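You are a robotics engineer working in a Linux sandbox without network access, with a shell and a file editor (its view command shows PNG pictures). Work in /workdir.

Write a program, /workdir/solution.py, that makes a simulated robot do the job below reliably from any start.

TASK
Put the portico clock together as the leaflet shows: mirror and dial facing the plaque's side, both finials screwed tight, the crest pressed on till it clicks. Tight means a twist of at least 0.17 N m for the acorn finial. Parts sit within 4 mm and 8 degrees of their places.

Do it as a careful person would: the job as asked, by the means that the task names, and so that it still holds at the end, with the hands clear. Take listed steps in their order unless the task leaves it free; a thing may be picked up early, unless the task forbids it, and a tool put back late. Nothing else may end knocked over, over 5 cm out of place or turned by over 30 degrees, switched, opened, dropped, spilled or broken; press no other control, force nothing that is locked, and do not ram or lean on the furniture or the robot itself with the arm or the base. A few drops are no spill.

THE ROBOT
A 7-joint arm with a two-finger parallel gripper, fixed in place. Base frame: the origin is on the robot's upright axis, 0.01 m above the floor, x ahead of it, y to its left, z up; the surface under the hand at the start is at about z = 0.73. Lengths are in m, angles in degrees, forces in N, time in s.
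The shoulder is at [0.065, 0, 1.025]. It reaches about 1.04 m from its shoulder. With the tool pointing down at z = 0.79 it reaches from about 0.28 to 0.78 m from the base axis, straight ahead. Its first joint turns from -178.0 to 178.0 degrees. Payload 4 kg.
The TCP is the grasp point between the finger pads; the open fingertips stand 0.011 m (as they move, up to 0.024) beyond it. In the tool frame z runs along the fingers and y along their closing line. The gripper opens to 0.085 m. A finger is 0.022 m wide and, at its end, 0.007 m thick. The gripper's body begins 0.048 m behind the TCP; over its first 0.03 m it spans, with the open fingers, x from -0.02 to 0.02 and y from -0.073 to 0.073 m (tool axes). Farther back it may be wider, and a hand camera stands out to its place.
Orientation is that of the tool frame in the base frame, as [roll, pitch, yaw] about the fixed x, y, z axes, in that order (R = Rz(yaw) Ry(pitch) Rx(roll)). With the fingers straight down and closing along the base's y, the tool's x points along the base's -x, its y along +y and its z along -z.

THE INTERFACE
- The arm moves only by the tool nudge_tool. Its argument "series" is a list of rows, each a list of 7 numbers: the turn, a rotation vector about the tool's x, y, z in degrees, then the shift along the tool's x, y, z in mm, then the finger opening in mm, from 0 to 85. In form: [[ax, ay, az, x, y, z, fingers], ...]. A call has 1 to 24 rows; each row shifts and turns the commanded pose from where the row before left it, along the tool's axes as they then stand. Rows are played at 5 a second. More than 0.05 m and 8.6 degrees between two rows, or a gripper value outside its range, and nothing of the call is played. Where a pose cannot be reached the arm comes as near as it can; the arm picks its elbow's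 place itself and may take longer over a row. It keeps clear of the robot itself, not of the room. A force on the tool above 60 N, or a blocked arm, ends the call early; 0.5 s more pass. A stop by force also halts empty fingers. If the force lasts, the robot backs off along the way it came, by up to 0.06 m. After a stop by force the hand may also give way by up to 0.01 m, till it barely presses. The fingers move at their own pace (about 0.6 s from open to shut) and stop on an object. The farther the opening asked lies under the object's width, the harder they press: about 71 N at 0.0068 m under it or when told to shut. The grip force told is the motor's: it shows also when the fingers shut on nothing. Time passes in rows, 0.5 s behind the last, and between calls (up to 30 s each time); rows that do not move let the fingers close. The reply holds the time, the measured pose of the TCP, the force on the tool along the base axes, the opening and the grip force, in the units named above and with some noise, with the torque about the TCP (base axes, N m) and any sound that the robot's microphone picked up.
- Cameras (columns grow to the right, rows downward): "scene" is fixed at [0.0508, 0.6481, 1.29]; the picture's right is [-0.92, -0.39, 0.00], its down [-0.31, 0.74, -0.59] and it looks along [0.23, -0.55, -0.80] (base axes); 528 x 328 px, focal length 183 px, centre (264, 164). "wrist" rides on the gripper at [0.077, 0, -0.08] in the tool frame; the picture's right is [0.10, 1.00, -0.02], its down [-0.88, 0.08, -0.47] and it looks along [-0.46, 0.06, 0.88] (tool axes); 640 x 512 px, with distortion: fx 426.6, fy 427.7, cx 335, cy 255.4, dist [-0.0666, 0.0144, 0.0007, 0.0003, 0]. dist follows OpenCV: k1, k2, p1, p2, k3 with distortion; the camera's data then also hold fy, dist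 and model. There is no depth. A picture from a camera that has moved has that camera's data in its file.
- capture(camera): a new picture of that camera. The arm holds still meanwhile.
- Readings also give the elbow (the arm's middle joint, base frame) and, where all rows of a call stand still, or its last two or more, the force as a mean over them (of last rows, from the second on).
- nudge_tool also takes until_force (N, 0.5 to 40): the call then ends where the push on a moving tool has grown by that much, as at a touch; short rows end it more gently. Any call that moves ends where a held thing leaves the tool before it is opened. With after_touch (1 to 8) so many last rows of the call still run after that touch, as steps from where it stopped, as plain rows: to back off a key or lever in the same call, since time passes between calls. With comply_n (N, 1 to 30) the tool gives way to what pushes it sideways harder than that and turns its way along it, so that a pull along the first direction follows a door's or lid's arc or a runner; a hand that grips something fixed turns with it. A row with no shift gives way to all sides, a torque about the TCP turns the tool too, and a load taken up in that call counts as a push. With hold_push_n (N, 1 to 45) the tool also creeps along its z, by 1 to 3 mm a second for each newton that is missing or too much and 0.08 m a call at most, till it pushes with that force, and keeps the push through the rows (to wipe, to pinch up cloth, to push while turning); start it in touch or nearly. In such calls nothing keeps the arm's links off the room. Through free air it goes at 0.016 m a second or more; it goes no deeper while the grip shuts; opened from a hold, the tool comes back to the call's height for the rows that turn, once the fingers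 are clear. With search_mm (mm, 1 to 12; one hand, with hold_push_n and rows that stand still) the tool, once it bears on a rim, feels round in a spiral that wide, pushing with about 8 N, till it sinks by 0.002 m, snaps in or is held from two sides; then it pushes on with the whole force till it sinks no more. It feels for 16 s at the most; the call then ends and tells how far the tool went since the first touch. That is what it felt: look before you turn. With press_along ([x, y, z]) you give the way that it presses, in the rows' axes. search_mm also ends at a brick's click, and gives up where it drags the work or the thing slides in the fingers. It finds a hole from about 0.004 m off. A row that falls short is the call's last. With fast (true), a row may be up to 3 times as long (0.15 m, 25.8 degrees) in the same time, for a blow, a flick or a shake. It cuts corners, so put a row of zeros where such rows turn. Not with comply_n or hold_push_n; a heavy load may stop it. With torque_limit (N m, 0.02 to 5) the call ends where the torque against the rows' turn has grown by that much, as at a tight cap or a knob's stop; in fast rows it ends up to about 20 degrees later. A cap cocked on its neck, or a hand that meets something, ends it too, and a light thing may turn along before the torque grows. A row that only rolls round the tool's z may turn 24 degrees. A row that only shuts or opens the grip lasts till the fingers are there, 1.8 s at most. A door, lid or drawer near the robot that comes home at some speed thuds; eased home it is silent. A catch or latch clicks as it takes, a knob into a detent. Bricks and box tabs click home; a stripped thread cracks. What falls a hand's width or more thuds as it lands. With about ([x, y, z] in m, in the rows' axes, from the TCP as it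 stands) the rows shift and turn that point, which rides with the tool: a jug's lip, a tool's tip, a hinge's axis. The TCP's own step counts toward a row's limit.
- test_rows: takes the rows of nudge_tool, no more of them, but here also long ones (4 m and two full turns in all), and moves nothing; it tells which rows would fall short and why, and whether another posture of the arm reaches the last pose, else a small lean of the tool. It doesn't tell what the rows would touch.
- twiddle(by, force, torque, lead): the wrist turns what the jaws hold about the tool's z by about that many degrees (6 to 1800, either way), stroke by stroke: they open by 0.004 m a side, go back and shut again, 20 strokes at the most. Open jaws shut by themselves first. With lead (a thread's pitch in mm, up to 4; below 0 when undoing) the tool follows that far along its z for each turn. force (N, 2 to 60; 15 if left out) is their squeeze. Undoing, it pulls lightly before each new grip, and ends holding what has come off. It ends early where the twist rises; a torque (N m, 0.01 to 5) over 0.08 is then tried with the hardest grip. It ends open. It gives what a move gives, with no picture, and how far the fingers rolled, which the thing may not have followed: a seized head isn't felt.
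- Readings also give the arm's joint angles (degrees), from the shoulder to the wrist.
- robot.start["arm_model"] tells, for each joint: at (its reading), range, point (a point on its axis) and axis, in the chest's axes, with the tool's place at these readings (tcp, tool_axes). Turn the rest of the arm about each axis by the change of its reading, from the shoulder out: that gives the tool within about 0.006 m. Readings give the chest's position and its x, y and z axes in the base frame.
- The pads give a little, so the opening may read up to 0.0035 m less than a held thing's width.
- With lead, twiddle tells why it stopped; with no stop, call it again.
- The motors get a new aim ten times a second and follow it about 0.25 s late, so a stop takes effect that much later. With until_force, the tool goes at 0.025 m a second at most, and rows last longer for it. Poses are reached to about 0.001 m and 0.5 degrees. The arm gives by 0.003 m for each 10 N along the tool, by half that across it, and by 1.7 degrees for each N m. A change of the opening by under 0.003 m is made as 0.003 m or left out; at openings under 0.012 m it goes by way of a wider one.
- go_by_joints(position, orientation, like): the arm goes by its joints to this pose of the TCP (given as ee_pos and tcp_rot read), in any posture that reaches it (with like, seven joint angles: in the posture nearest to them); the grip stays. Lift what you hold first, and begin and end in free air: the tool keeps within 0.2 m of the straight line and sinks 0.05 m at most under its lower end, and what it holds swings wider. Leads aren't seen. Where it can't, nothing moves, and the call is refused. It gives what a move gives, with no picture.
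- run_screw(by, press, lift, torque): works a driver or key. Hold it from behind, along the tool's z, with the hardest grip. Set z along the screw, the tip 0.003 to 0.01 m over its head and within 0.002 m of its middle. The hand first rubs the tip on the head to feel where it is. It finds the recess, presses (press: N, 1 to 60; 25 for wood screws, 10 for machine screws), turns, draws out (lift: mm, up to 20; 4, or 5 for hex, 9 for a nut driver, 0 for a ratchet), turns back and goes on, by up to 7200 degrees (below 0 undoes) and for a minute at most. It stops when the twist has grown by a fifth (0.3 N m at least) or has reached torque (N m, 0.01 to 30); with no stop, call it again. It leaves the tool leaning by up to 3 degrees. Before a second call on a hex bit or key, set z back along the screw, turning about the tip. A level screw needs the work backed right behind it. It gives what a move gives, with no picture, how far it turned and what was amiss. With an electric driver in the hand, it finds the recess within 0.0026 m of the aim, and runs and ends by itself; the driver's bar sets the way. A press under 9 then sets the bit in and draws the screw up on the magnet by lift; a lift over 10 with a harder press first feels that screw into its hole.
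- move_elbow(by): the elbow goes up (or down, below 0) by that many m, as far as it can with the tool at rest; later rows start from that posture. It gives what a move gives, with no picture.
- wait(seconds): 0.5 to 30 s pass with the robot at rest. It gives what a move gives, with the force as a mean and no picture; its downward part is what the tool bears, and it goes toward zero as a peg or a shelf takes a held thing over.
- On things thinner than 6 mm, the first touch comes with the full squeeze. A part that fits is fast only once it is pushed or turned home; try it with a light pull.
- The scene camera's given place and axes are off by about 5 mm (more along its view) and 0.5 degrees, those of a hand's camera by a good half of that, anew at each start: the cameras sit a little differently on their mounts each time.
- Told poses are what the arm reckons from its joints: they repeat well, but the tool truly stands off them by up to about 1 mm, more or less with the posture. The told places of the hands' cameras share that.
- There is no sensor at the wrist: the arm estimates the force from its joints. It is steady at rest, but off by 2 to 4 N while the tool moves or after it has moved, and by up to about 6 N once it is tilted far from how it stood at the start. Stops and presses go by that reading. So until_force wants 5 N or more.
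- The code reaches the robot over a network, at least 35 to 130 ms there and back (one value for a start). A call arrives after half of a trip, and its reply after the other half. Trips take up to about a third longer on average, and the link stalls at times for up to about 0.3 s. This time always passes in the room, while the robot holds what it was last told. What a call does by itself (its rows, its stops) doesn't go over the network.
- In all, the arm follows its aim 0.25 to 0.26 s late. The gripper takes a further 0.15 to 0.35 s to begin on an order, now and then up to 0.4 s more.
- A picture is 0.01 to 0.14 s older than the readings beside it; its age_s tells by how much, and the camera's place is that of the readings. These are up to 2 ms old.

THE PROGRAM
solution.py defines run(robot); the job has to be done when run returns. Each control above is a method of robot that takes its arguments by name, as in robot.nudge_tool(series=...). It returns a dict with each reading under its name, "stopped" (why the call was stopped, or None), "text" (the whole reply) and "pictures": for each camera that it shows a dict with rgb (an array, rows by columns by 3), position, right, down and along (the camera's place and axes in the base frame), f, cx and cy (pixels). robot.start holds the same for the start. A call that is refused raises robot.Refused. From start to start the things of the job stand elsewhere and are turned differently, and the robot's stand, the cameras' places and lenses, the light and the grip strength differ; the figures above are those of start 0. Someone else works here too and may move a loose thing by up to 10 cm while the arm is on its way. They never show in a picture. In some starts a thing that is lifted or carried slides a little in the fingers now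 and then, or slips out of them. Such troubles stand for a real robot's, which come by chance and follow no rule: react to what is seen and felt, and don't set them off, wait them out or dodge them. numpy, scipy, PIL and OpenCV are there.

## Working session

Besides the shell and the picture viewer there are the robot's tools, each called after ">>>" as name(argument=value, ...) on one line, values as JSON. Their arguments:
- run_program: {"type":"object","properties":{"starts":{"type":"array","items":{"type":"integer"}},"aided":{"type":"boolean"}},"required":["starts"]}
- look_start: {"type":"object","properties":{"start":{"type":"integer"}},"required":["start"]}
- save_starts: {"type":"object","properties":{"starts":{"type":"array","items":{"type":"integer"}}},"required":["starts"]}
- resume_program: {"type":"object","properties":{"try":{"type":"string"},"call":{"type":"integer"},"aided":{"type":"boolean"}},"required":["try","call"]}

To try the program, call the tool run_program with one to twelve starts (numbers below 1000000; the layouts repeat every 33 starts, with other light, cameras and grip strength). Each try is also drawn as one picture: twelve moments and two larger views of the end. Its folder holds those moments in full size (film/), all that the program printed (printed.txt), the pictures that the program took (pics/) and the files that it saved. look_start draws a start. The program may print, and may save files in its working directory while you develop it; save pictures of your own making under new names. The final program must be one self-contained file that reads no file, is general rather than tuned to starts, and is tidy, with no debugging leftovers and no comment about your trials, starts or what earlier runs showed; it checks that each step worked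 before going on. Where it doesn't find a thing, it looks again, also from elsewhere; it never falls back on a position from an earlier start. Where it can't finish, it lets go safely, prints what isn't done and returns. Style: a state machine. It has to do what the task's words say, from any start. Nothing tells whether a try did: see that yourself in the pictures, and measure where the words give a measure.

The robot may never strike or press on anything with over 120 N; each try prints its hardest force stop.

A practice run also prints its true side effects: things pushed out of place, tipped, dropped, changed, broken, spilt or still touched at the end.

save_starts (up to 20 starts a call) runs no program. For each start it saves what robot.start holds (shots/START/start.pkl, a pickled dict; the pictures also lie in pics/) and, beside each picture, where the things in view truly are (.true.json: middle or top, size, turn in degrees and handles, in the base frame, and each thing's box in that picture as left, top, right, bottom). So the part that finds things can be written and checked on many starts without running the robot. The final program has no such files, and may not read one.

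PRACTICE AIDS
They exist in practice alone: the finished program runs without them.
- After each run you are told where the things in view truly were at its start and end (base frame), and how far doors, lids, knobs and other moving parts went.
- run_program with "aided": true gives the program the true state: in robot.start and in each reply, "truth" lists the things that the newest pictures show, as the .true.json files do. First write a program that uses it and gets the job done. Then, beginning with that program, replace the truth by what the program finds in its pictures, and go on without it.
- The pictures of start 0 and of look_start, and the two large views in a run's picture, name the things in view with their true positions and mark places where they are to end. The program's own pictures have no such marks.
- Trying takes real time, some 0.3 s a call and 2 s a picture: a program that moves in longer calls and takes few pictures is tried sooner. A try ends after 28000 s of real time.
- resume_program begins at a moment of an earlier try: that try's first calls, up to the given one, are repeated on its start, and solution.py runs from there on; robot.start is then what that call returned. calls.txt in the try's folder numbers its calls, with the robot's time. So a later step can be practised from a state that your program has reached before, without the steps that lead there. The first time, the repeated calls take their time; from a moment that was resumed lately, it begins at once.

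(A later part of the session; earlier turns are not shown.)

```bash
cd /workdir && cat dev/m50*.py dev/m52*.py
```

```text
# ------------------------------------------------------------------------------------------------
# Free space and routes
# ------------------------------------------------------------------------------------------------
def thinned_cloud(points, cell):
    return points[np.unique(np.round(points / cell) @ [1, 1e3, 1e6], return_index=True)[1]]


class Obstacles:
    """A cloud of points to keep clear of, over the table top."""

    FAR = 30 * MM

    def __init__(self, points, table, sparse=None):
        self.points, self.table = points, table
        self.sparse = thinned_cloud(points, 15 * MM) if sparse is None else sparse

    def tree(self):
        return cKDTree(self.points)

    @functools.lru_cache(32)
    def around(self, x, y):
        """The same obstacles, cut down for quick tests of a hand that works at one place."""
        return Obstacles(self.points[norm(self.points[:, :2] - (x, y)) < 0.22], self.table, self.sparse)

    def plus(self, points):
        return Obstacles(np.r_[self.points, points], self.table)

    def hand_room(self, T, opening):
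        """The distances from the fingertips and from the rest of the hand to the nearest point."""
        points = apply(inv(T), self.points)
        points = points[(abs(points - [0.035, 0, -0.055]) < np.array([0.073, 0.075, 0.085]) + self.FAR).all(1)]
        rooms = [block.distance(points).min(initial=self.FAR) for block in hand_shape(opening).solids]
        return min(rooms[:4]), min(rooms[4:])

    def hand_height(self, T, opening):
        """The heights of the fingertips and of the rest of the hand over the table."""
        up = T[2, :3]
        lows = [np.minimum(s.low * up, s.high * up).sum() + T[2, 3] - self.table for s in hand_shape(opening).solids]
        return min(lows[:4]), min(lows[4:])

    def load_room(self, points):
        nearest = self.tree.query(points, distance_upper_bound=self.FAR)[0].min()
        return min(self.FAR, nearest)

    def arm_room(self, T, elbow, wrist):
        room = self.FAR
        for a, b in ((apply(T, [0, 0, -0.17]), wrist), (wrist, elbow)):
            t = np.clip((self.sparse - a) @ (b - a) / norm(b - a) ** 2, 0, 1)
            nearest = norm(self.sparse - a - np.outer(t, b - a)).min()
            room = min(room, min(nearest, a[2] - self.table, b[2] - self.table) - 50 * MM)
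        return room


class Router:
    """Plans and drives collision-free moves: up, across by the joints, and down."""

    def __init__(self, arm):
        self.arm, self.kinematics = arm, arm.kinematics

    def continued(self, T, joints, slack=0):
        """The posture for T that follows on from `joints` without a flip of the wrist, or None."""
        for q in sorted(self.kinematics.postures(T, slack), key=lambda q: abs(q - joints)[4:6].sum()):
            if slack:
                return joints + wrap(q - joints)
            if abs(q[4] + q[6] - joints[4] - joints[6]) < 60 and abs(q[4] - joints[4]) < 80:
                return q
        return None

    def line(self, A, B, joints, slack=0):
        """Poses and postures along the straight line from A to B, or None if out of reach."""
        distance, angle = gap(A, B)
        count, stations = int(max(distance / (15 * MM), angle / 6)) + 1, []
        for i in range(count + 1):
            T = blend(A, B, i / count)
            joints = self.continued(T, joints, slack)
            if joints is None:
                return None
            stations.append((T, joints))
        return stations

    def arc(self, start, end):
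        """Poses and postures along the even turn of all joints between two stations."""
        (A, qa), (B, qb) = start, end
        slips = [inv(self.kinematics.forward(q)[0]) @ T for T, q in (start, end)]
        count = int(max(abs(qb - qa) / [1.2, 1.5, 4, 2.5, 4, 3, 4])) + 1
        return [(self.kinematics.forward(qa + t * (qb - qa))[0] @ blend(*slips, t), qa + t * (qb - qa))
                for t in np.linspace(0, 1, count + 1)]

    def rise(self, T, joints, height, slacks=(0,)):
        """The way from T up to a height, drawn in toward the shoulder as far as the reach needs."""
        lift = max(height - T[2, 3], 0)
        if lift < MM:
            return [(T, joints)]
        inward = -unit((T[:3, 3] - self.kinematics.hand * T[:3, 2] - self.kinematics.shoulder) * [1, 1, 0])
        for slack, share in itertools.product(slacks, (0, 0.2, 0.4, 0.7, 1.1, -0.3)):
            top = shifted(T, lift * (UP + share * inward))
            stations = self.line(blend(T, top, min(1, 0.02 / lift)), top, joints, slack)
            if stations:
                return [(T, joints)] + stations
        return None

    def room(self, station, obstacles, load):
        T, joints = station
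        room = min(*obstacles.hand_room(T, self.arm.opening), *obstacles.hand_height(T, self.arm.opening),
                   obstacles.arm_room(T, *self.kinematics.forward(joints)[1:]))
        if load is not None:
            points = apply(T, load)
            room = min(room, obstacles.load_room(points), points[:, 2].min() - obstacles.table)
        return room

    def is_clear(self, stations, obstacles, load):
        """Whether the way keeps a good margin, which may shrink only toward its two ends."""
        ends = [(s[0], self.room(s, obstacles, load)) for s in (stations[0], stations[-1])]
        for station in stations[len(stations) // 2:] + stations[:len(stations) // 2]:
            needed = min(25 * MM, *(min(0.7 * room, room - MM) + 0.1 * gap(T, station[0])[0]
                                    for T, room in ends))
            if self.room(station, obstacles, load) < needed:
                return False
        return True

    def plan(self, goal, obstacles, load=None, posture=None):
        """The legs (up, across, down) of a way to the goal, or None."""
        here, joints = self.arm.aim, self.arm.joints
        postures = [posture] if posture is not None else sorted(
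            self.kinematics.postures(goal), key=lambda q: abs(q - joints).max() + abs(q[4]))
        heights = max(here[2, 3], goal[2, 3]) + np.array([-1, 0, 0.04, 0.08, 0.13, 0.18, 0.24, 0.31, 0.38])
        for q, height in itertools.product(postures, heights):
            up, down = self.rise(here, joints, height, (0, 21)), self.rise(goal, q, height)
            if up and down:
                across = self.arc(up[-1], down[-1])
                if self.is_clear(up + across + down[::-1], obstacles, load):
                    return up, across, down[::-1]
        return None

    def drive(self, legs, laden):
        arm, (up, across, down), step = self.arm, legs, (28 if laden else 45) * MM
        (top, posture), goal = down[0], down[-1][0]
        flips = min(abs(q[5]) for _, q in across) < 15 and abs(posture - across[0][1])[4] > 30
        arm.follow([up[-1][0]] + ([] if flips else self.thinned([T for T, _ in across], step)), step)
        if arm.reply["stopped"]:
            raise Trouble(f"the arm stopped: {arm.reply['stopped']}")
        if gap(arm.aim, top)[0] > MM or flips:
            self.swing(top, posture)
        elif abs(arm.joints - posture).max() > 35:
            with contextlib.suppress(Refusal):
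                self.swing(top, posture)
        if len(down) > 1:
            arm.move([goal], step=step)

    def swing(self, T, posture):
        """Go by the joints, in stages that end with the wrist well bent."""
        stations = self.arc((self.arm.aim, self.arm.joints), (T, posture))
        for station, q in stations[:-1]:
            if abs(q - self.arm.joints)[:6].max() > 45 and abs(q - posture)[:6].max() > 15 and abs(q[5]) > 12:
                with contextlib.suppress(Refusal):
                    self.arm.swing(station, q)
        self.arm.swing(T, posture)

    @staticmethod
    def thinned(poses, step):
        """As few of the poses as give rows of at most one step."""
        kept = [poses[0]]
        for T, following in itertools.pairwise(poses[1:]):
            distance, angle = gap(kept[-1], following)
            if distance > step - MM or angle > 8.3:
                kept.append(T)
        return kept[1:] + poses[-1:]


# ------------------------------------------------------------------------------------------------
# Choosing grasps
# ------------------------------------------------------------------------------------------------
@dataclass(frozen=True)
class Hold:
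    """Two opposite patches of a part that the pads can press on (mm)."""

    width: float
    heights: tuple
    half_breadth: float = 2
    turns: tuple = None  # of the closing line about the part's axis; None for any
    aims: tuple = None  # (across, height) of good places for the pads; None for the middle
    cost: float = 0
    on_ledge: bool = False  # whether the fingertips have to stay above the patches' lower edge


ACROSS, ALONG = (0, 180), (90, 270)
HOLDS = {
    "plinth": [Hold(20.6, (31, 43.8), turns=tuple(range(15, 360, 30)), on_ledge=True)],
    "mirror": [Hold(6, (0, 108), 40, ACROSS, ((0, 94), (24, 94), (-24, 94))),
               Hold(80, (0, 108), 3, ALONG, ((0, 96),), cost=4)],
    "urn": [Hold(26.6, (32, 42))],
    "base": [Hold(35.5, (0, 9))],
    "column": [Hold(23.6, (0, 80), aims=((0, 66), (0, 72), (0, 48)))],
    "capital": [Hold(33, (7.5, 16), 16, ACROSS + ALONG)],
    "bridge": [Hold(24.6, (13, 27), 16, ACROSS, on_ledge=True),
               Hold(32.8, (13, 27), 12, ALONG, cost=0.3, on_ledge=True),
               Hold(56, (0, 13), 40, ACROSS, cost=1)],
    "finial": [Hold(23.6, (0, 13)), Hold(23.6, (2.5, 13), on_ledge=True)],
    "drum": [Hold(35.5, (30, 90), 20, ACROSS, ((0, 72),)), Hold(18.4, (95, 107), cost=2, on_ledge=True),
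             Hold(75.5, (52, 62), 17, ALONG, cost=3)],
    "crest": [Hold(22.8, (22, 32))],
}
TIP_CLEARANCE = 1.5 * MM
LIFT = 30 * MM
HOVER = 14 * MM


@dataclass(eq=False)
class Grasp:
    """The tool's pose in a part's frame, and the part's width there."""

    pose: np.ndarray
    width: float


def pad_place(thing, hold, aim, lean, floors):
    """The tool's pose on a hold that closes along y, backed off the floors, and its cost."""
    R = rot(EY, 180 + lean)
    reach = finger_reach(hold.width * thing.scale * MM)
    tip = np.array([aim[0], 0, aim[1]]) * thing.scale * MM + 10 * MM * R[:, 2]
    for up, level in floors * 2:
        tip = tip + up * max(0, level + TIP_CLEARANCE - tip @ up + 11 * MM * abs(R[:, 0] @ up))
    x, z = np.meshgrid(np.arange(-hold.half_breadth, hold.half_breadth + 1), np.arange(*hold.heights) + 0.5)
    patch = (np.c_[x.ravel(), 0 * x.ravel(), z.ravel()] * thing.scale * MM - tip) @ R
    covered = patch[(abs(patch[:, 0]) < 10.5 * MM) & (patch[:, 2] < -0.5 * MM) & (patch[:, 2] > -36 * MM)]
    if len(covered) < 14:
        return None, math.inf
    return pose(R, tip - reach * R[:, 2]), hold.cost + 25 / len(covered) + abs(aim[0]) / 30


@functools.lru_cache(64)
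def grasp_families(thing, up_after, max_tilt):
    """Grasps, with their cost, in groups that differ only by a turn about the part's axis."""
    up_now, up_after = thing.pose[2, :3], np.array(up_after)
    families = []
    for hold in HOLDS[thing.kind]:
        turns = hold.turns or range(0, 360, 15)
        leaning = [up for up in (up_now, up_after) if abs(up[2]) < 0.95]
        if hold.turns is None and leaning:
            turns = [bearing(leaning[0]), bearing(leaning[0]) + 180]
        groups = [turns] if thing.kind in ROUND and not leaning else [[turn] for turn in turns]
        for group in groups:
            spin = rot(UP, group[0])
            floors = [(unit(up @ spin * [1, 0, 1]), (thing.shape.hull @ up).min() * thing.scale)
                      for up in (up_now, up_after)]
            if max(abs(up @ spin[:, 1]) for up in (up_now, up_after)) > 0.5:
                continue
            if hold.on_ledge:
                floors.append((UP, hold.heights[0] * thing.scale * MM))
            for aim, lean in itertools.product(hold.aims or [(0, np.mean(hold.heights))], range(-180, 180, 5)):
                T, cost = pad_place(thing, hold, aim, lean, floors)
                if T is None:
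                    continue
                tilts = [angle_between(-spin @ T[:3, 2], up) for up in (up_now, up_after)]
                if tilts[0] < 80 and tilts[1] < max_tilt:
                    grasps = tuple(Grasp(pose(rot(UP, turn)) @ T, hold.width * thing.scale * MM) for turn in group)
                    families.append((cost + sum(tilts) / 90 + (np.array(tilts) ** 2).sum() / 60 ** 2, grasps))
    return sorted(families, key=lambda family: family[0])


@dataclass(eq=False)
class Visit:
    """How the open hand comes to a pose at a part, or leaves it."""

    pose: np.ndarray
    standoff: np.ndarray
    posture: np.ndarray
    opening: float
    cost: float


@dataclass(eq=False)
class Transfer:
    """A way to take a thing and bring it to a target pose."""

    thing: Thing
    grasp: Grasp
    pick: Visit
    place: Visit
    cost: float
    step: Step = None  # the step of the leaflet that it does, if any
    depth: float = 0  # how far the part may have to go down a rod or into a socket

    @property
    def target(self):
        return self.place.pose @ inv(self.grasp.pose)

    def undone(self):
        """The transfer that takes the thing back to where it came from."""
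        grasp = Grasp(inv(self.thing.pose) @ self.pick.pose, self.grasp.width)
        return replace(self, grasp=grasp, place=self.pick, step=None, depth=LIFT - HOVER)


class GraspPlanner:
    def __init__(self, router):
        self.router, self.kinematics, self.strain = router, router.kinematics, router.kinematics.strain

    def visit(self, T, width, lift, obstacles, budget):
        """The best way to be at T, coming or going open and moving up by `lift` shut; or None."""
        postures = [q for q in self.kinematics.postures(T) if self.strain(q) < budget]
        tips, body = obstacles.hand_height(T, width)
        if not postures or tips < 0.5 * MM or body < 4 * MM:
            return None
        q = min(postures, key=self.strain)
        if (obstacles.arm_room(T, *self.kinematics.forward(q)[1:]) < 5 * MM
                or not self.router.line(T, shifted(T, lift * UP), q)):
            return None

        def crowding(poses, opening, limit):
            worst = 0
            for station in poses:
                tips, body = obstacles.hand_room(station, opening)
                room = min(tips, body - 1.5 * MM)
                worst = max(worst, math.inf if room < 0.8 * MM else 5 * MM / min(room, 12 * MM) - 5 / 12)
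                if worst >= limit:
                    return math.inf
            return worst

        budget -= self.strain(q)
        carried = crowding([shifted(T, h * UP) for h in np.arange(0, lift, 12 * MM)], width, budget)
        best = None
        for spare, away in itertools.product((7, 4, 2.5), (-T[:3, 2], UP)) if carried < budget else ():
            opening = min(width + 2 * spare * MM, WIDE)
            snug = 8 * MM / max(opening - width, 0.1 * MM) - 4 / 7
            way = self.router.line(T, shifted(T, 50 * MM * away), q) if snug + carried < budget else None
            if way:
                cost = snug + max(carried, crowding([station for station, _ in way], opening, budget - snug))
                if cost < budget:
                    best, budget = Visit(T, *way[-1], opening, cost + self.strain(q)), cost - 0.05
        return best

    def best_visit(self, options, lift, obstacles, budget):
        """The cheapest of the visits to (tool pose, grasp) options."""
        best = None, None
        for T, grasp in sorted(options, key=lambda o: min(map(self.strain, self.kinematics.postures(o[0])), default=9)):
            visit = self.visit(T, grasp.width, lift, obstacles, budget)
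            if visit:
                best, budget = (visit, grasp), visit.cost - 0.05
        return best

    @functools.lru_cache(2000)
    def pick(self, thing, grasps, obstacles, limit):
        return self.best_visit([(thing.pose @ g.pose, g) for g in grasps], LIFT, obstacles.around(*thing.middle[:2]), limit)

    def place(self, grasp, targets, obstacles, drop, limit):
        return self.best_visit([(T @ grasp.pose, grasp) for T in targets], drop, obstacles.around(*targets[0][:2, 3]), limit)[0]

    def transfer(self, thing, targets, obstacles, drop, limit, max_tilt=92):
        """The cheapest transfer to one of the targets, which differ by turns about the vertical."""
        best, budget = None, math.inf
        for cost, grasps in grasp_families(thing, tuple(targets[0][2, :3].round(4)), max_tilt):
            if cost >= budget:
                break
            pick, grasp = self.pick(thing, grasps, obstacles, limit)
            place = pick and self.place(grasp, targets, obstacles, drop, min(limit, budget - cost - pick.cost))
            if place:
                best = Transfer(thing, grasp, pick, place, cost + pick.cost + place.cost)
                budget = best.cost - 0.15
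        return best
```

```bash
cd /workdir && cat dev/m60*.py dev/m62*.py
```

```text
# ------------------------------------------------------------------------------------------------
# What the robot believes to be on the table
# ------------------------------------------------------------------------------------------------
TABLE_ABOUT = 0.74
SURVEY_HEIGHT = 0.35
CLOSE_LOOK, WIDE_LOOK = 0.19, 0.36
# The shares of their edges that pictures have to bear out.
CLOCK_SUPPORT, PART_SUPPORT = 0.36, 0.4
# Arcs about the shoulder: radius, first and last bearing, and the tool's outward lean and roll.
SURVEY_ARCS = ((0.46, 80, -8, 0, -90), (0.58, 8, 100, 5, 90), (0.76, 95, 0, 32, 150))


def around(point, radius):
    return point + radius * np.array([heading(angle) for angle in range(0, 360, 30)])


def hand_axes(direction, lean, roll, toward=0):
    """The tool pointing down, leaned `toward` degrees aside of the outward direction, and rolled."""
    return rot(heading(direction + toward - 90), lean) @ rot(UP, direction) @ rot(EY, 180) @ rot(UP, roll)


def sits(part, place):
    """Whether a part is in its place, with something to spare."""
    off = inv(place) @ part.pose
    turn = 0 if part.kind in ROUND else bearing(off[:3, 0])
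    turn = (turn + 45) % 90 - 45 if part.kind == "capital" else turn
    return norm(off[:3, 3]) < 3 * MM and math.hypot(angle_between(off[:3, 2], UP), turn) < 6.5


class Scene:
    def __init__(self, arm, kinds):
        self.arm, self.kinematics, self.router = arm, arm.kinematics, Router(arm)
        self.camera = Camera(arm.robot.start["pictures"]["wrist"], arm.pose)
        self.table = TABLE_ABOUT
        self.palette = self.surroundings = self.clock = self.load = None
        self.things, self.missing = [], list(kinds)

    @property
    def everything(self):
        return [self.clock] + self.things

    @property
    def parts(self):
        return [thing for thing in self.things if thing.kind not in HOLDERS]

    def others(self, *left_out):
        return [thing for thing in self.everything if thing not in left_out]

    def obstacles(self, *left_out):
        if self.clock is None:
            return Obstacles(9 * UP[None], self.table + 0.2)
        clouds = [thing.cloud for thing in self.others(*left_out)]
        return Obstacles(np.concatenate([self.surroundings.clutter(self.everything), *clouds]), self.table)

    def remove(self, thing):
        """Forget a loose part. The table is bare where it stood, but the bridge may have hidden its rest."""
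        self.things.remove(thing)
        if thing.kind != "bridge":
            self.surroundings.bare |= self.surroundings.under(self.surroundings.on_table([thing])) & self.surroundings.extent

    @property
    def burden(self):
        return self.load.held.cloud if self.load else None

    def travel(self, goal, posture=None):
        legs = self.router.plan(goal, self.obstacles(), self.burden, posture)
        if legs is None:
            raise Trouble("no clear way leads there")
        self.router.drive(legs, laden=bool(self.load))

    def back_away(self):
        """Take the empty hand a little way back or up, whichever has more room."""
        arm, obstacles = self.arm, self.obstacles()
        inward = -heading(bearing(arm.aim[:3, 3] - self.kinematics.shoulder))
        ways = [self.router.line(arm.aim, shifted(arm.aim, 50 * MM * away), arm.joints, slack=6)
                for away in (UP, -arm.aim[:3, 2], unit(UP + inward))]
        way = max(filter(None, ways), key=lambda way: sum(self.router.room(s, obstacles, None) for s in way), default=None)
        if way and arm.aim[2, 3] < self.table + 0.4:
            arm.follow([way[-1][0]], step=5 * MM, until_force=15)

    def snap(self):
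        view = View(self.arm.robot.capture(camera="wrist")["pictures"]["wrist"], self.camera, self.arm.width)
        if self.load:
            self.load.follow_slip(view, self.everything)
            view.held = [self.load.held.moved(view.tool)]
        return view

    def look(self, thing, count, distance):
        """Take pictures of a thing from different sides."""
        obstacles, views = self.obstacles(), []
        spot = apply(self.camera.mount, distance * unit([0, -0.17, 1]))
        direction = bearing(thing.middle - self.kinematics.shoulder)
        options = []
        for (lean, toward), roll in itertools.product(
                [(0, 0), *itertools.product((20, 40), (0, 50, -50, 100, -100)), (60, 0)], range(-150, 151, 30)):
            R = hand_axes(direction, lean, roll, toward)
            T = pose(R, thing.middle - R @ spot)
            eye, corners = apply(T, self.camera.mount[:3, 3]), thing.placed(thing.shape.hull)
            for q in [q for q in self.kinematics.postures(T) if abs(q[4]) < 80 and q[5] > 15]:
                hidden = np.mean(np.any([np.zeros(len(corners), bool)] + [
                    other.hides(corners, eye) for other in self.others(thing)], axis=0))
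                face_on = abs(unit(eye - thing.middle) @ thing.pose[:3, 1]) * (thing.kind in ("mirror", "drum"))
                options.append((self.kinematics.strain(q) + 4 * hidden - 4 * face_on, T, q, eye))

        def cost(option):
            base, _, q, eye = option
            repeats = sum(max(0, 55 - angle_between(eye - thing.middle, view.eye - thing.middle)) for view in views)
            return base + repeats / 12 + abs(q - self.arm.joints).max() / 120

        while len(views) < count and options:
            options.sort(key=cost)
            _, T, q, _ = options.pop(0)
            legs = self.router.room((T, q), obstacles, self.burden) > 25 * MM and self.router.plan(T, obstacles, self.burden, q)
            if legs:
                self.router.drive(legs, laden=bool(self.load))
                views.append(self.snap())
        return views

    def find(self, kinds, views, known, region, hints=()):
        low, high = region.min(0) - 0.05, region.max(0) + 0.05
        volume = Volume(self.palette, views, (*low[:2], self.table - 0.025), np.r_[high[:2], self.table + 0.2])
        scale = self.clock.scale if self.clock else 1.0
        return Finder(self.palette, views, hints).find(kinds, scale, volume, self.table, region, known)

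    def overview(self, shift):
        """Pictures of the whole table; `shift` (0 to 1) moves the standpoints."""
        views = []
        for radius, first, last, lean, roll in SURVEY_ARCS:
            for direction in np.linspace(first, last, 6) + 18 * (shift - round(shift)):
                place = self.kinematics.shoulder * [1, 1, 0] + (radius - 0.04 * shift) * heading(direction)
                self.travel(pose(hand_axes(direction, lean, roll), place + (TABLE_ABOUT + SURVEY_HEIGHT) * UP))
                views.append(self.snap())
        return views

    def measure_plinth(self, views):
        """Find the plinth; close views of it settle the camera's mount, the table's height and the scale."""
        self.camera.calibrate(views)
        self.palette = Palette(views)
        self.surroundings = Surroundings(self.palette, views, self.table)
        found = self.find(["plinth"], views, [], self.surroundings.top)
        if not found:
            raise Trouble("the plinth isn't to be seen")
        self.clock = found[0]
        self.surroundings.carve(views, found)
        close = self.look(self.clock, 5, 0.3)
        self.camera.calibrate(views + close)
        self.clock, _ = fit(self.clock, close + best_views(self.clock, views, [], 4), [],
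                            [5 * MM] * 3 + [0, 0, 0.05, 0.02])
        self.table = self.clock.pose[2, 3]
        return close

    def survey(self, shift):
        """Look over the whole table for the clock and the loose parts, and map what is in the way."""
        views = self.overview(shift)
        if self.clock is None:
            views += self.measure_plinth(views)
        else:
            self.find_clock(views)
        self.surroundings = Surroundings(self.palette, views, self.table)
        hints, self.missing, self.things = self.things, self.missing + [part.kind for part in self.parts], []
        self.discover(views, self.surroundings.top, hints, HOLDERS)
        self.surroundings.carve(views, self.everything)

    def discover(self, views, region, hints, holders=()):
        """Add the missing parts that the pictures show in a region, and return them."""
        found = self.find([*self.missing, *holders], views, self.everything, region, hints)
        self.things[:0] = found
        for thing in found:
            if thing.kind in self.missing:
                self.missing.remove(thing.kind)
        return found

    def track_clock(self, views, guesses=()):
        """Follow the clock's small shifts; tell whether the pictures bear it out, or show too little to tell."""
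        others = self.things
        if sum(len(outline.points) for outline in outlines(self.clock, views, others, 3)) < 100:
            log("clock hidden")  #DEV
            return True
        clock, support = max((fit(guess, best_views(guess, views, others, 5) or views, others,
                                  [2 * MM, 2 * MM, 0, 0, 0, 0.03, 0], 12) for guess in (self.clock, *guesses)),
                             key=lambda fitted: fitted[1])
        log("clock", np.round(support, 2), show(inv(self.clock.pose) @ clock.pose))  #DEV
        if support > CLOCK_SUPPORT:
            self.clock = clock
        return support > CLOCK_SUPPORT

    def find_clock(self, views):
        """Find the clock, also if it has been shifted or turned a good deal."""
        found = self.find(["plinth"], views, [], around(self.clock.middle, 0.25)) if views else []
        guesses = [self.clock.at(plinth.pose) for plinth in found if gap(plinth.pose, self.clock.pose)[1] < 90]
        guesses = [guess.at(shifted(guess.pose, (self.table - guess.pose[2, 3]) * UP)) for guess in guesses]
        guesses += [varied(self.clock, [0, 0, 0, 0, 0, turn, 0]) for turn in (-0.2, -0.1, 0.1, 0.2)]
        if not self.track_clock(views, guesses=guesses):
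            raise Trouble("the clock isn't to be seen where it stood")

    def shows(self, thing, view, others):
        """Whether a picture has the thing's colours in its place, or shows too little of that place to tell."""
        points = thing.placed(thing.shape.hull)
        return in_sight(points, view, others).mean() < 0.6 or self.palette.likeness(thing, [view], others)[0] > 0.12

    def renew(self, thing, distances):
        """Look for a loose part near its old place, from each of the distances till it is found.

        Returns what was found and the last pictures."""
        hints = [thing, varied(thing, [0, 0, 0, 0, 0, math.pi, 0])]
        views = self.look(thing, 2, distances[0])
        self.remove(thing)
        self.missing.append(thing.kind)
        found = self.discover(views, around(thing.middle, distances[0] * 0.7), hints) if views else []
        for distance in distances[1:]:
            if not any(new.kind == thing.kind for new in found):
                views = self.look(thing, 3, distance)
                found += self.discover(views, around(thing.middle, distance * 0.7), hints) if views else []
        return found, views

    def locate(self, thing):
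        """Look at a loose part, and for any neighbour that is gone; return it if it lay about as expected."""
        found, views = self.renew(thing, (CLOSE_LOOK + thing.radius, WIDE_LOOK))
        self.review(views, found)
        return next((new for new in found if new.kind == thing.kind and norm(new.middle - thing.middle) < 0.04), None)

    def review(self, views, certain):
        """Look for the parts that the pictures should show and don't."""
        if views:
            self.surroundings.see(views)
        for part in self.parts:
            best = best_views(part, views, self.others(part), 2)
            if part not in certain and best and not any(self.shows(part, view, self.others(part)) for view in best):
                log("GONE", part.kind)  #DEV
                self.renew(part, (WIDE_LOOK,))

    def after_fall(self, part):
        """Look for a missing part around where it came down, and for what it may have hit."""
        views = self.look(part, 3, WIDE_LOOK)
        if views:
            self.track_clock(views)
            self.review(views, self.discover(views, around(part.middle, 0.7 * WIDE_LOOK), [part]))

    def glimpse(self, part, seat):
        """Whether a picture from where the hand stands shows a part in its seat on the clock."""
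        view = self.snap()
        if not self.track_clock([view]):
            return False
        place, lean = self.clock.pose @ seat, 0.05 * (part.kind in ("mirror", "drum"))
        seen, support = fit(part.at(place), [view], self.others(part), [MM, MM, 0, lean, 0, 0.1, 0], 12, place[:3, :3])
        log("glimpse", show(inv(place) @ seen.pose), round(support, 2))  #DEV
        return support > PART_SUPPORT and sits(seen, place)

    def inspect(self, part, seat):
        """Look from several sides at a part that should be in its seat; return it if it is in or over it."""
        views = self.look(part, 3, CLOSE_LOOK + part.radius)
        if not self.track_clock(views):
            self.find_clock(self.look(self.clock, 3, WIDE_LOOK))
        place = self.clock.pose @ seat
        guesses = [part.at(place @ pose(rot(UP, turn), rise * MM * UP))
                   for rise in (0, 5, 10, 15) for turn in ((0, 30, 60) if part.kind == "capital" else (0,))]
        seen, support = max((fit(guess, views, self.others(part), [3 * MM] * 3 + [0.1] * 3 + [0]) for guess in guesses),
                            key=lambda fitted: fitted[1])
        log("inspect", show(inv(place) @ seen.pose), round(support, 2))  #DEV
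        self.things.remove(part)
        if support > PART_SUPPORT:
            self.things.insert(0, seen)
            return seen
        self.missing.append(part.kind)
        self.after_fall(part.moved(pose(None, (self.table - part.bottom) * UP)))
        return None


# ------------------------------------------------------------------------------------------------
# The part in the hand
# ------------------------------------------------------------------------------------------------
class Load:
    """A gripped part. `held` is how it sits in the tool's frame, `seen` how it appears to the camera there."""

    def __init__(self, thing, grasp, view, others):
        closing = view.tool[:3, 1]
        squaring = np.cross(thing.pose[:3, :3] @ grasp.pose[:3, 1], closing)
        thing = varied(thing, [0, 0, 0, *squaring, 0])
        thing = thing.at(shifted(thing.pose, -(inv(view.tool) @ thing.pose @ grasp.pose)[1, 3] * closing))
        fitted, _ = fit(thing, [view], others, [MM, MM, 0, 0, 0, 0, 0], 6)
        log("load planar", ((fitted.middle - thing.middle) @ view.tool[:3, :3] / MM).round(1), round(_, 2))  #DEV
        if thing.kind != "mirror":  # which shows the camera only its edge
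            thing = fitted
        seen, self.support = self.sighted(thing, view, others)
        self.held, self.seen = thing.moved(inv(view.tool)), seen.moved(inv(view.tool))

    @staticmethod
    def sighted(guess, view, others):
        return fit(guess, [view], others, [2 * MM, 0.5 * MM, 2 * MM, 0, 0.1, 0, 0], 8, view.tool[:3, :3])

    def follow_slip(self, view, others):
        """Take up how the part has sunk or swung in the fingers since it was gripped."""
        before = self.seen.moved(view.tool)
        now, support = before, 0
        for drop in np.arange(0, 13, 3) * MM:
            sunk, better = fit(before.moved(pose(None, -drop * UP)), [view], others, [0, 0, 3 * MM, 0, 0, 0, 0])
            if better > support + 0.04:
                now, support = sunk, better
        swings = [varied(now, [0, 0, 0, 0, turn, 0, 0], view.tool[:3, :3]) for turn in (0, -0.15, 0.15)]
        swung, better = max((self.sighted(guess, view, others) for guess in swings), key=lambda fitted: fitted[1])
        log("slip", round((now.middle - before.middle)[2] / MM, 1), round(support, 2), "|", show(pose(swung.pose[:3, :3] @ before.pose[:3, :3].T, swung.middle - before.middle)), round(better, 2), "was", round(self.support, 2))  #DEV
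        if better > support + 0.08:
            now, support = swung, better
        self.support = support
        if norm(now.cloud - before.cloud).max() > MM:
            slip = inv(view.tool) @ now.pose @ inv(self.seen.pose)
            self.held, self.seen = self.held.moved(slip), self.seen.moved(slip)
```

```bash
cd /workdir && cat dev/m64*.py
```

```text
# ------------------------------------------------------------------------------------------------
# Deciding what to move next
# ------------------------------------------------------------------------------------------------
# How far from the shoulder the rods and the plinth's middle may stand for all steps to be in reach.
ROD_REACH, MIDDLE_REACH = 0.66, 0.645
MAX_TILT = {"finial": 1, "crest": 46}
# How costly a visit may be: a comfortable one, and one that is taken for want of a better.
LIMITS = (3.5, 12)


class Errands:
    """Plans transfers: onto the clock, to a spot for a new grasp, or out of the way."""

    def __init__(self, scene):
        self.scene, self.kinematics, self.planner = scene, scene.kinematics, GraspPlanner(scene.router)
        self.berth = None

    def next_transfer(self, steps):
        """The next transfer toward one of the steps, which take the same kind of part; or None."""
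        scene, fallback = self.scene, None
        if not scene.clock.seats and self.overreach(scene.clock) > 0:
            return self.bring_plinth_near()
        self.berth = None
        for part in scene.parts:
            transfer = self.next_for(part, steps) if part.kind == steps[0].kind else None
            if transfer and transfer.step:
                return transfer
            fallback = fallback or transfer
        return fallback

    def adjusted(self, transfer, T, grasp_pose):
        """The transfer ending at a new tool pose, after the part has slipped or the clock has shifted."""
        grasp = Grasp(grasp_pose, transfer.grasp.width)
        place = self.planner.place(grasp, [T @ inv(grasp_pose)], self.scene.obstacles(), transfer.depth + HOVER, LIMITS[1])
        if place is None:
            raise Trouble("the hand has no room at the part's place as it holds it now")
        return replace(transfer, grasp=grasp, place=place)

    def next_for(self, thing, steps):
        """The next transfer on a part's way to one of the steps, or None."""
        steps = sorted(steps, key=lambda step: norm(self.seats(step)[0][:3, 3] - thing.middle))
        for limit, step in itertools.product(LIMITS, steps):
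            upright = thing.at(np.eye(4))
            access = functools.partial(self.access, upright, step, limit=limit)
            if access(self.scene.obstacles(thing)):
                transfer = self.unblocked(thing, functools.partial(self.toward, thing, step, limit=limit))
            else:
                transfer = self.unblocked(thing, access)
            if transfer:
                return transfer
        return None

    def unblocked(self, thing, plan, waiting=()):
        """What `plan` finds among the obstacles, or else a transfer that takes a part out of its way."""
        scene, waiting = self.scene, (*waiting, thing)
        transfer = plan(scene.obstacles(thing))
        movable = [other for other in scene.parts if other not in waiting]
        while not transfer and movable and len(waiting) < 3:
            wish = plan(scene.obstacles(thing, *movable))
            if not wish:
                break
            blocker = min(movable, key=functools.partial(self.room_beside, wish))
            if self.room_beside(wish, blocker) >= Obstacles.FAR:
                break
            transfer = self.away(blocker, waiting)
            movable.remove(blocker)
        return transfer

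    def room_beside(self, transfer, other):
        obstacles = Obstacles(other.cloud, 0)
        return min(min(*obstacles.hand_room(T, visit.opening), obstacles.arm_room(T, *self.kinematics.forward(visit.posture)[1:]))
                   for visit in (transfer.pick, transfer.place) if visit for T in (visit.pose, visit.standoff))

    def seats(self, step):
        clock = self.scene.clock
        return [clock.pose @ pose(rot(UP, turn), np.array(step.seat) * MM * clock.scale) for turn in step.turns]

    def access(self, thing, step, obstacles, limit):
        """The second half of a transfer: some way to put the part in its place."""
        for cost, (grasp, *_) in grasp_families(thing, (0, 0, 1), MAX_TILT.get(thing.kind, 92)):
            place = self.planner.place(grasp, self.seats(step), obstacles, step.depth * thing.scale + HOVER, limit)
            if place and min(obstacles.hand_height(shifted(grasp.pose, obstacles.table * UP), grasp.width)) > MM:
                return Transfer(thing, grasp, None, place, cost)
        return None

    def toward(self, thing, step, obstacles, limit, regrasps=2):
        """The first transfer of the shortest chain that takes the part to its place."""
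        direct = self.planner.transfer(thing, self.seats(step), obstacles, step.depth * thing.scale + HOVER,
                                       limit, MAX_TILT.get(thing.kind, 92))
        if direct:
            return replace(direct, step=step, depth=step.depth * thing.scale)
        for further, tilt, spot in itertools.product(range(regrasps), self.rests(thing), self.spots(thing) if regrasps else ()):
            first = self.set_down(thing, tilt, spot, obstacles, limit)
            if first and self.toward(thing.at(first.target), step, obstacles, limit, further):
                return first
        return None

    @staticmethod
    def rests(thing):
        """The tilts at which to set a part down: none further from upright than now, and not on a peg."""
        tilts = [tilt for tilt in RESTS[thing.kind] if tilt or thing.kind not in ("urn", "crest")]
        present = min(tilts, key=lambda tilt: abs(tilt - thing.tilt))
        return sorted({tilt for tilt in tilts if abs(tilt) < abs(present) - 30} | {present}, key=abs)

    def spots(self, thing, shunned=()):
        """A few free places on the table within easy reach, the best first."""
        scene = self.scene
        breadth = min(thing.radius, 0.04) if thing.kind != "bridge" else thing.radius
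        floor = scene.surroundings.floor(scene.everything)
        cells = scene.surroundings.centres((floor > breadth + 0.02)[None])
        taken = [scene.obstacles(thing).sparse] + [berth.cloud for berth in self.sweep(self.berth)]
        room = cKDTree(np.concatenate(taken)[:, :2]).query(cells[:, :2])[0] - breadth
        costs = 0.08 / room.clip(0.001, 0.14) + (abs(self.kinematics.outreach(cells) - 0.53) / 0.13) ** 4
        costs += norm(cells - thing.middle) + 0.02 / floor[floor > breadth + 0.02]
        for other in shunned:
            costs += 20 * (other.radius + 0.15 - norm((cells - other.middle)[:, :2])).clip(0)
        spots = []
        for i in np.argsort(costs):
            if room[i] > 0.015 and len(spots) < 4 and all(norm(cells[i] - spot) > 0.08 for spot in spots):
                spots.append(cells[i])
        return [tuple(spot) for spot in spots]

    @functools.lru_cache(64)
    def set_down(self, thing, tilt, spot, obstacles, limit):
        """A transfer to a spot on the table; a lying part will point roughly at the robot."""
        resting = thing.at(pose(rot(EX, tilt)))
        centred = shifted(resting.pose, -np.r_[resting.middle[:2], resting.bottom])
        inward = bearing(self.kinematics.shoulder - spot) + 90
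        turns = range(-75, 76, 15) if tilt else range(0, 360, 15)
        targets = [pose(rot(UP, inward + turn), spot) @ centred for turn in turns]
        return self.planner.transfer(thing, targets, obstacles, HOVER, limit)

    def away(self, thing, waiting):
        """A transfer that takes a part away from the clock and from the parts that wait for room."""
        def plan(obstacles):
            options = itertools.product(LIMITS, self.spots(thing, (self.scene.clock, *waiting)))
            return next(filter(None, (self.set_down(thing, self.rests(thing)[-1], spot, obstacles, limit)
                                      for limit, spot in options)), None)

        return self.unblocked(thing, plan, waiting)

    def overreach(self, clock):
        """How much too far away the clock stands."""
        places = clock.placed(np.outer([-ROD_X, 0, ROD_X], EX) * MM)
        return max(self.kinematics.outreach(places) - [ROD_REACH, MIDDLE_REACH, ROD_REACH])

    def sweep(self, berth):
        clock = self.scene.clock
        return [] if berth is None else [clock.at(blend(clock.pose, berth, t)) for t in (0.33, 0.67, 1)]

    def in_the_way(self, berth):
        """The things that the plinth would come close to on its way to a berth."""
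        def apart(clock, thing):
            return norm((abs(clock.local(thing.core[::5]))[:, :2] - clock.shape.solids[0].high[:2]).clip(0)).min()

        return [thing for thing in self.scene.things if norm(thing.middle - berth[:3, 3]) < 0.25 + thing.radius
                and min(apart(clock, thing) for clock in self.sweep(berth)) <= min(12 * MM, 0.9 * apart(self.scene.clock, thing))]

    def berths(self):
        """Places within reach to slide the plinth to, those with the least ado first."""
        scene, clock, options = self.scene, self.scene.clock, []
        steps = np.arange(-0.16, 0.161, 0.01)
        for x, y, turn in itertools.product(steps, steps, (0, -9, 9, -18, 18, -27, 27)):
            berth = pose(rot(UP, turn) @ clock.pose[:3, :3], clock.pose[:3, 3] + [x, y, 0])
            if -0.03 < self.overreach(clock.at(berth)) < -6 * MM:
                options.append((math.hypot(x, y) / 0.03 + abs(turn) / 60, berth))
        floor, clear = scene.surroundings.floor(scene.everything), []
        for cost, berth in sorted(options, key=lambda option: option[0])[:150]:
            hit = self.in_the_way(berth)
            under = scene.surroundings.area(clock.at(berth).placed(clock.shape.hull))
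            if np.mean(floor[under] > 0) > 0.98 and all(thing in scene.parts for thing in hit):
                clear.append((cost + len(hit), berth))
        return [berth for _, berth in sorted(clear, key=lambda option: option[0])]

    def slide(self, obstacles):
        """A transfer that draws the plinth to its berth by the urn's socket."""
        clock, best = self.scene.clock, None
        socket_place = pose(None, np.array([0, SOCKET_Y, 0]) * MM * clock.scale)
        own = clock.cloud[norm((clock.cloud - (clock.pose @ socket_place)[:3, 3])[:, :2]) > 25 * MM]
        for cost, (grasp,) in grasp_families(clock, (0, 0, 1), 35):
            grasp = Grasp(socket_place @ grasp.pose, grasp.width)
            pick = self.planner.place(grasp, [clock.pose], obstacles.plus(own), 0, LIMITS[1])
            place = pick and self.planner.place(
                grasp, [self.berth], obstacles.plus(apply(self.berth @ inv(clock.pose), own)), 0, LIMITS[1])
            if place and self.scene.router.line(pick.pose, place.pose, pick.posture):
                transfer = Transfer(clock, grasp, pick, place, cost + pick.cost + place.cost)
                best = transfer if best is None or transfer.cost < best.cost else best
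            if best and cost > best.cost - 0.5:
                break
        return best

    def bring_plinth_near(self):
        """The next transfer toward having the plinth within reach, or None."""
        for self.berth in [self.berth] * (self.berth is not None) + self.berths()[:12:3]:
            blockers = self.in_the_way(self.berth)
            transfer = self.away(blockers[0], ()) if blockers else self.unblocked(self.scene.clock, self.slide)
            if transfer:
                return transfer
        return None
```

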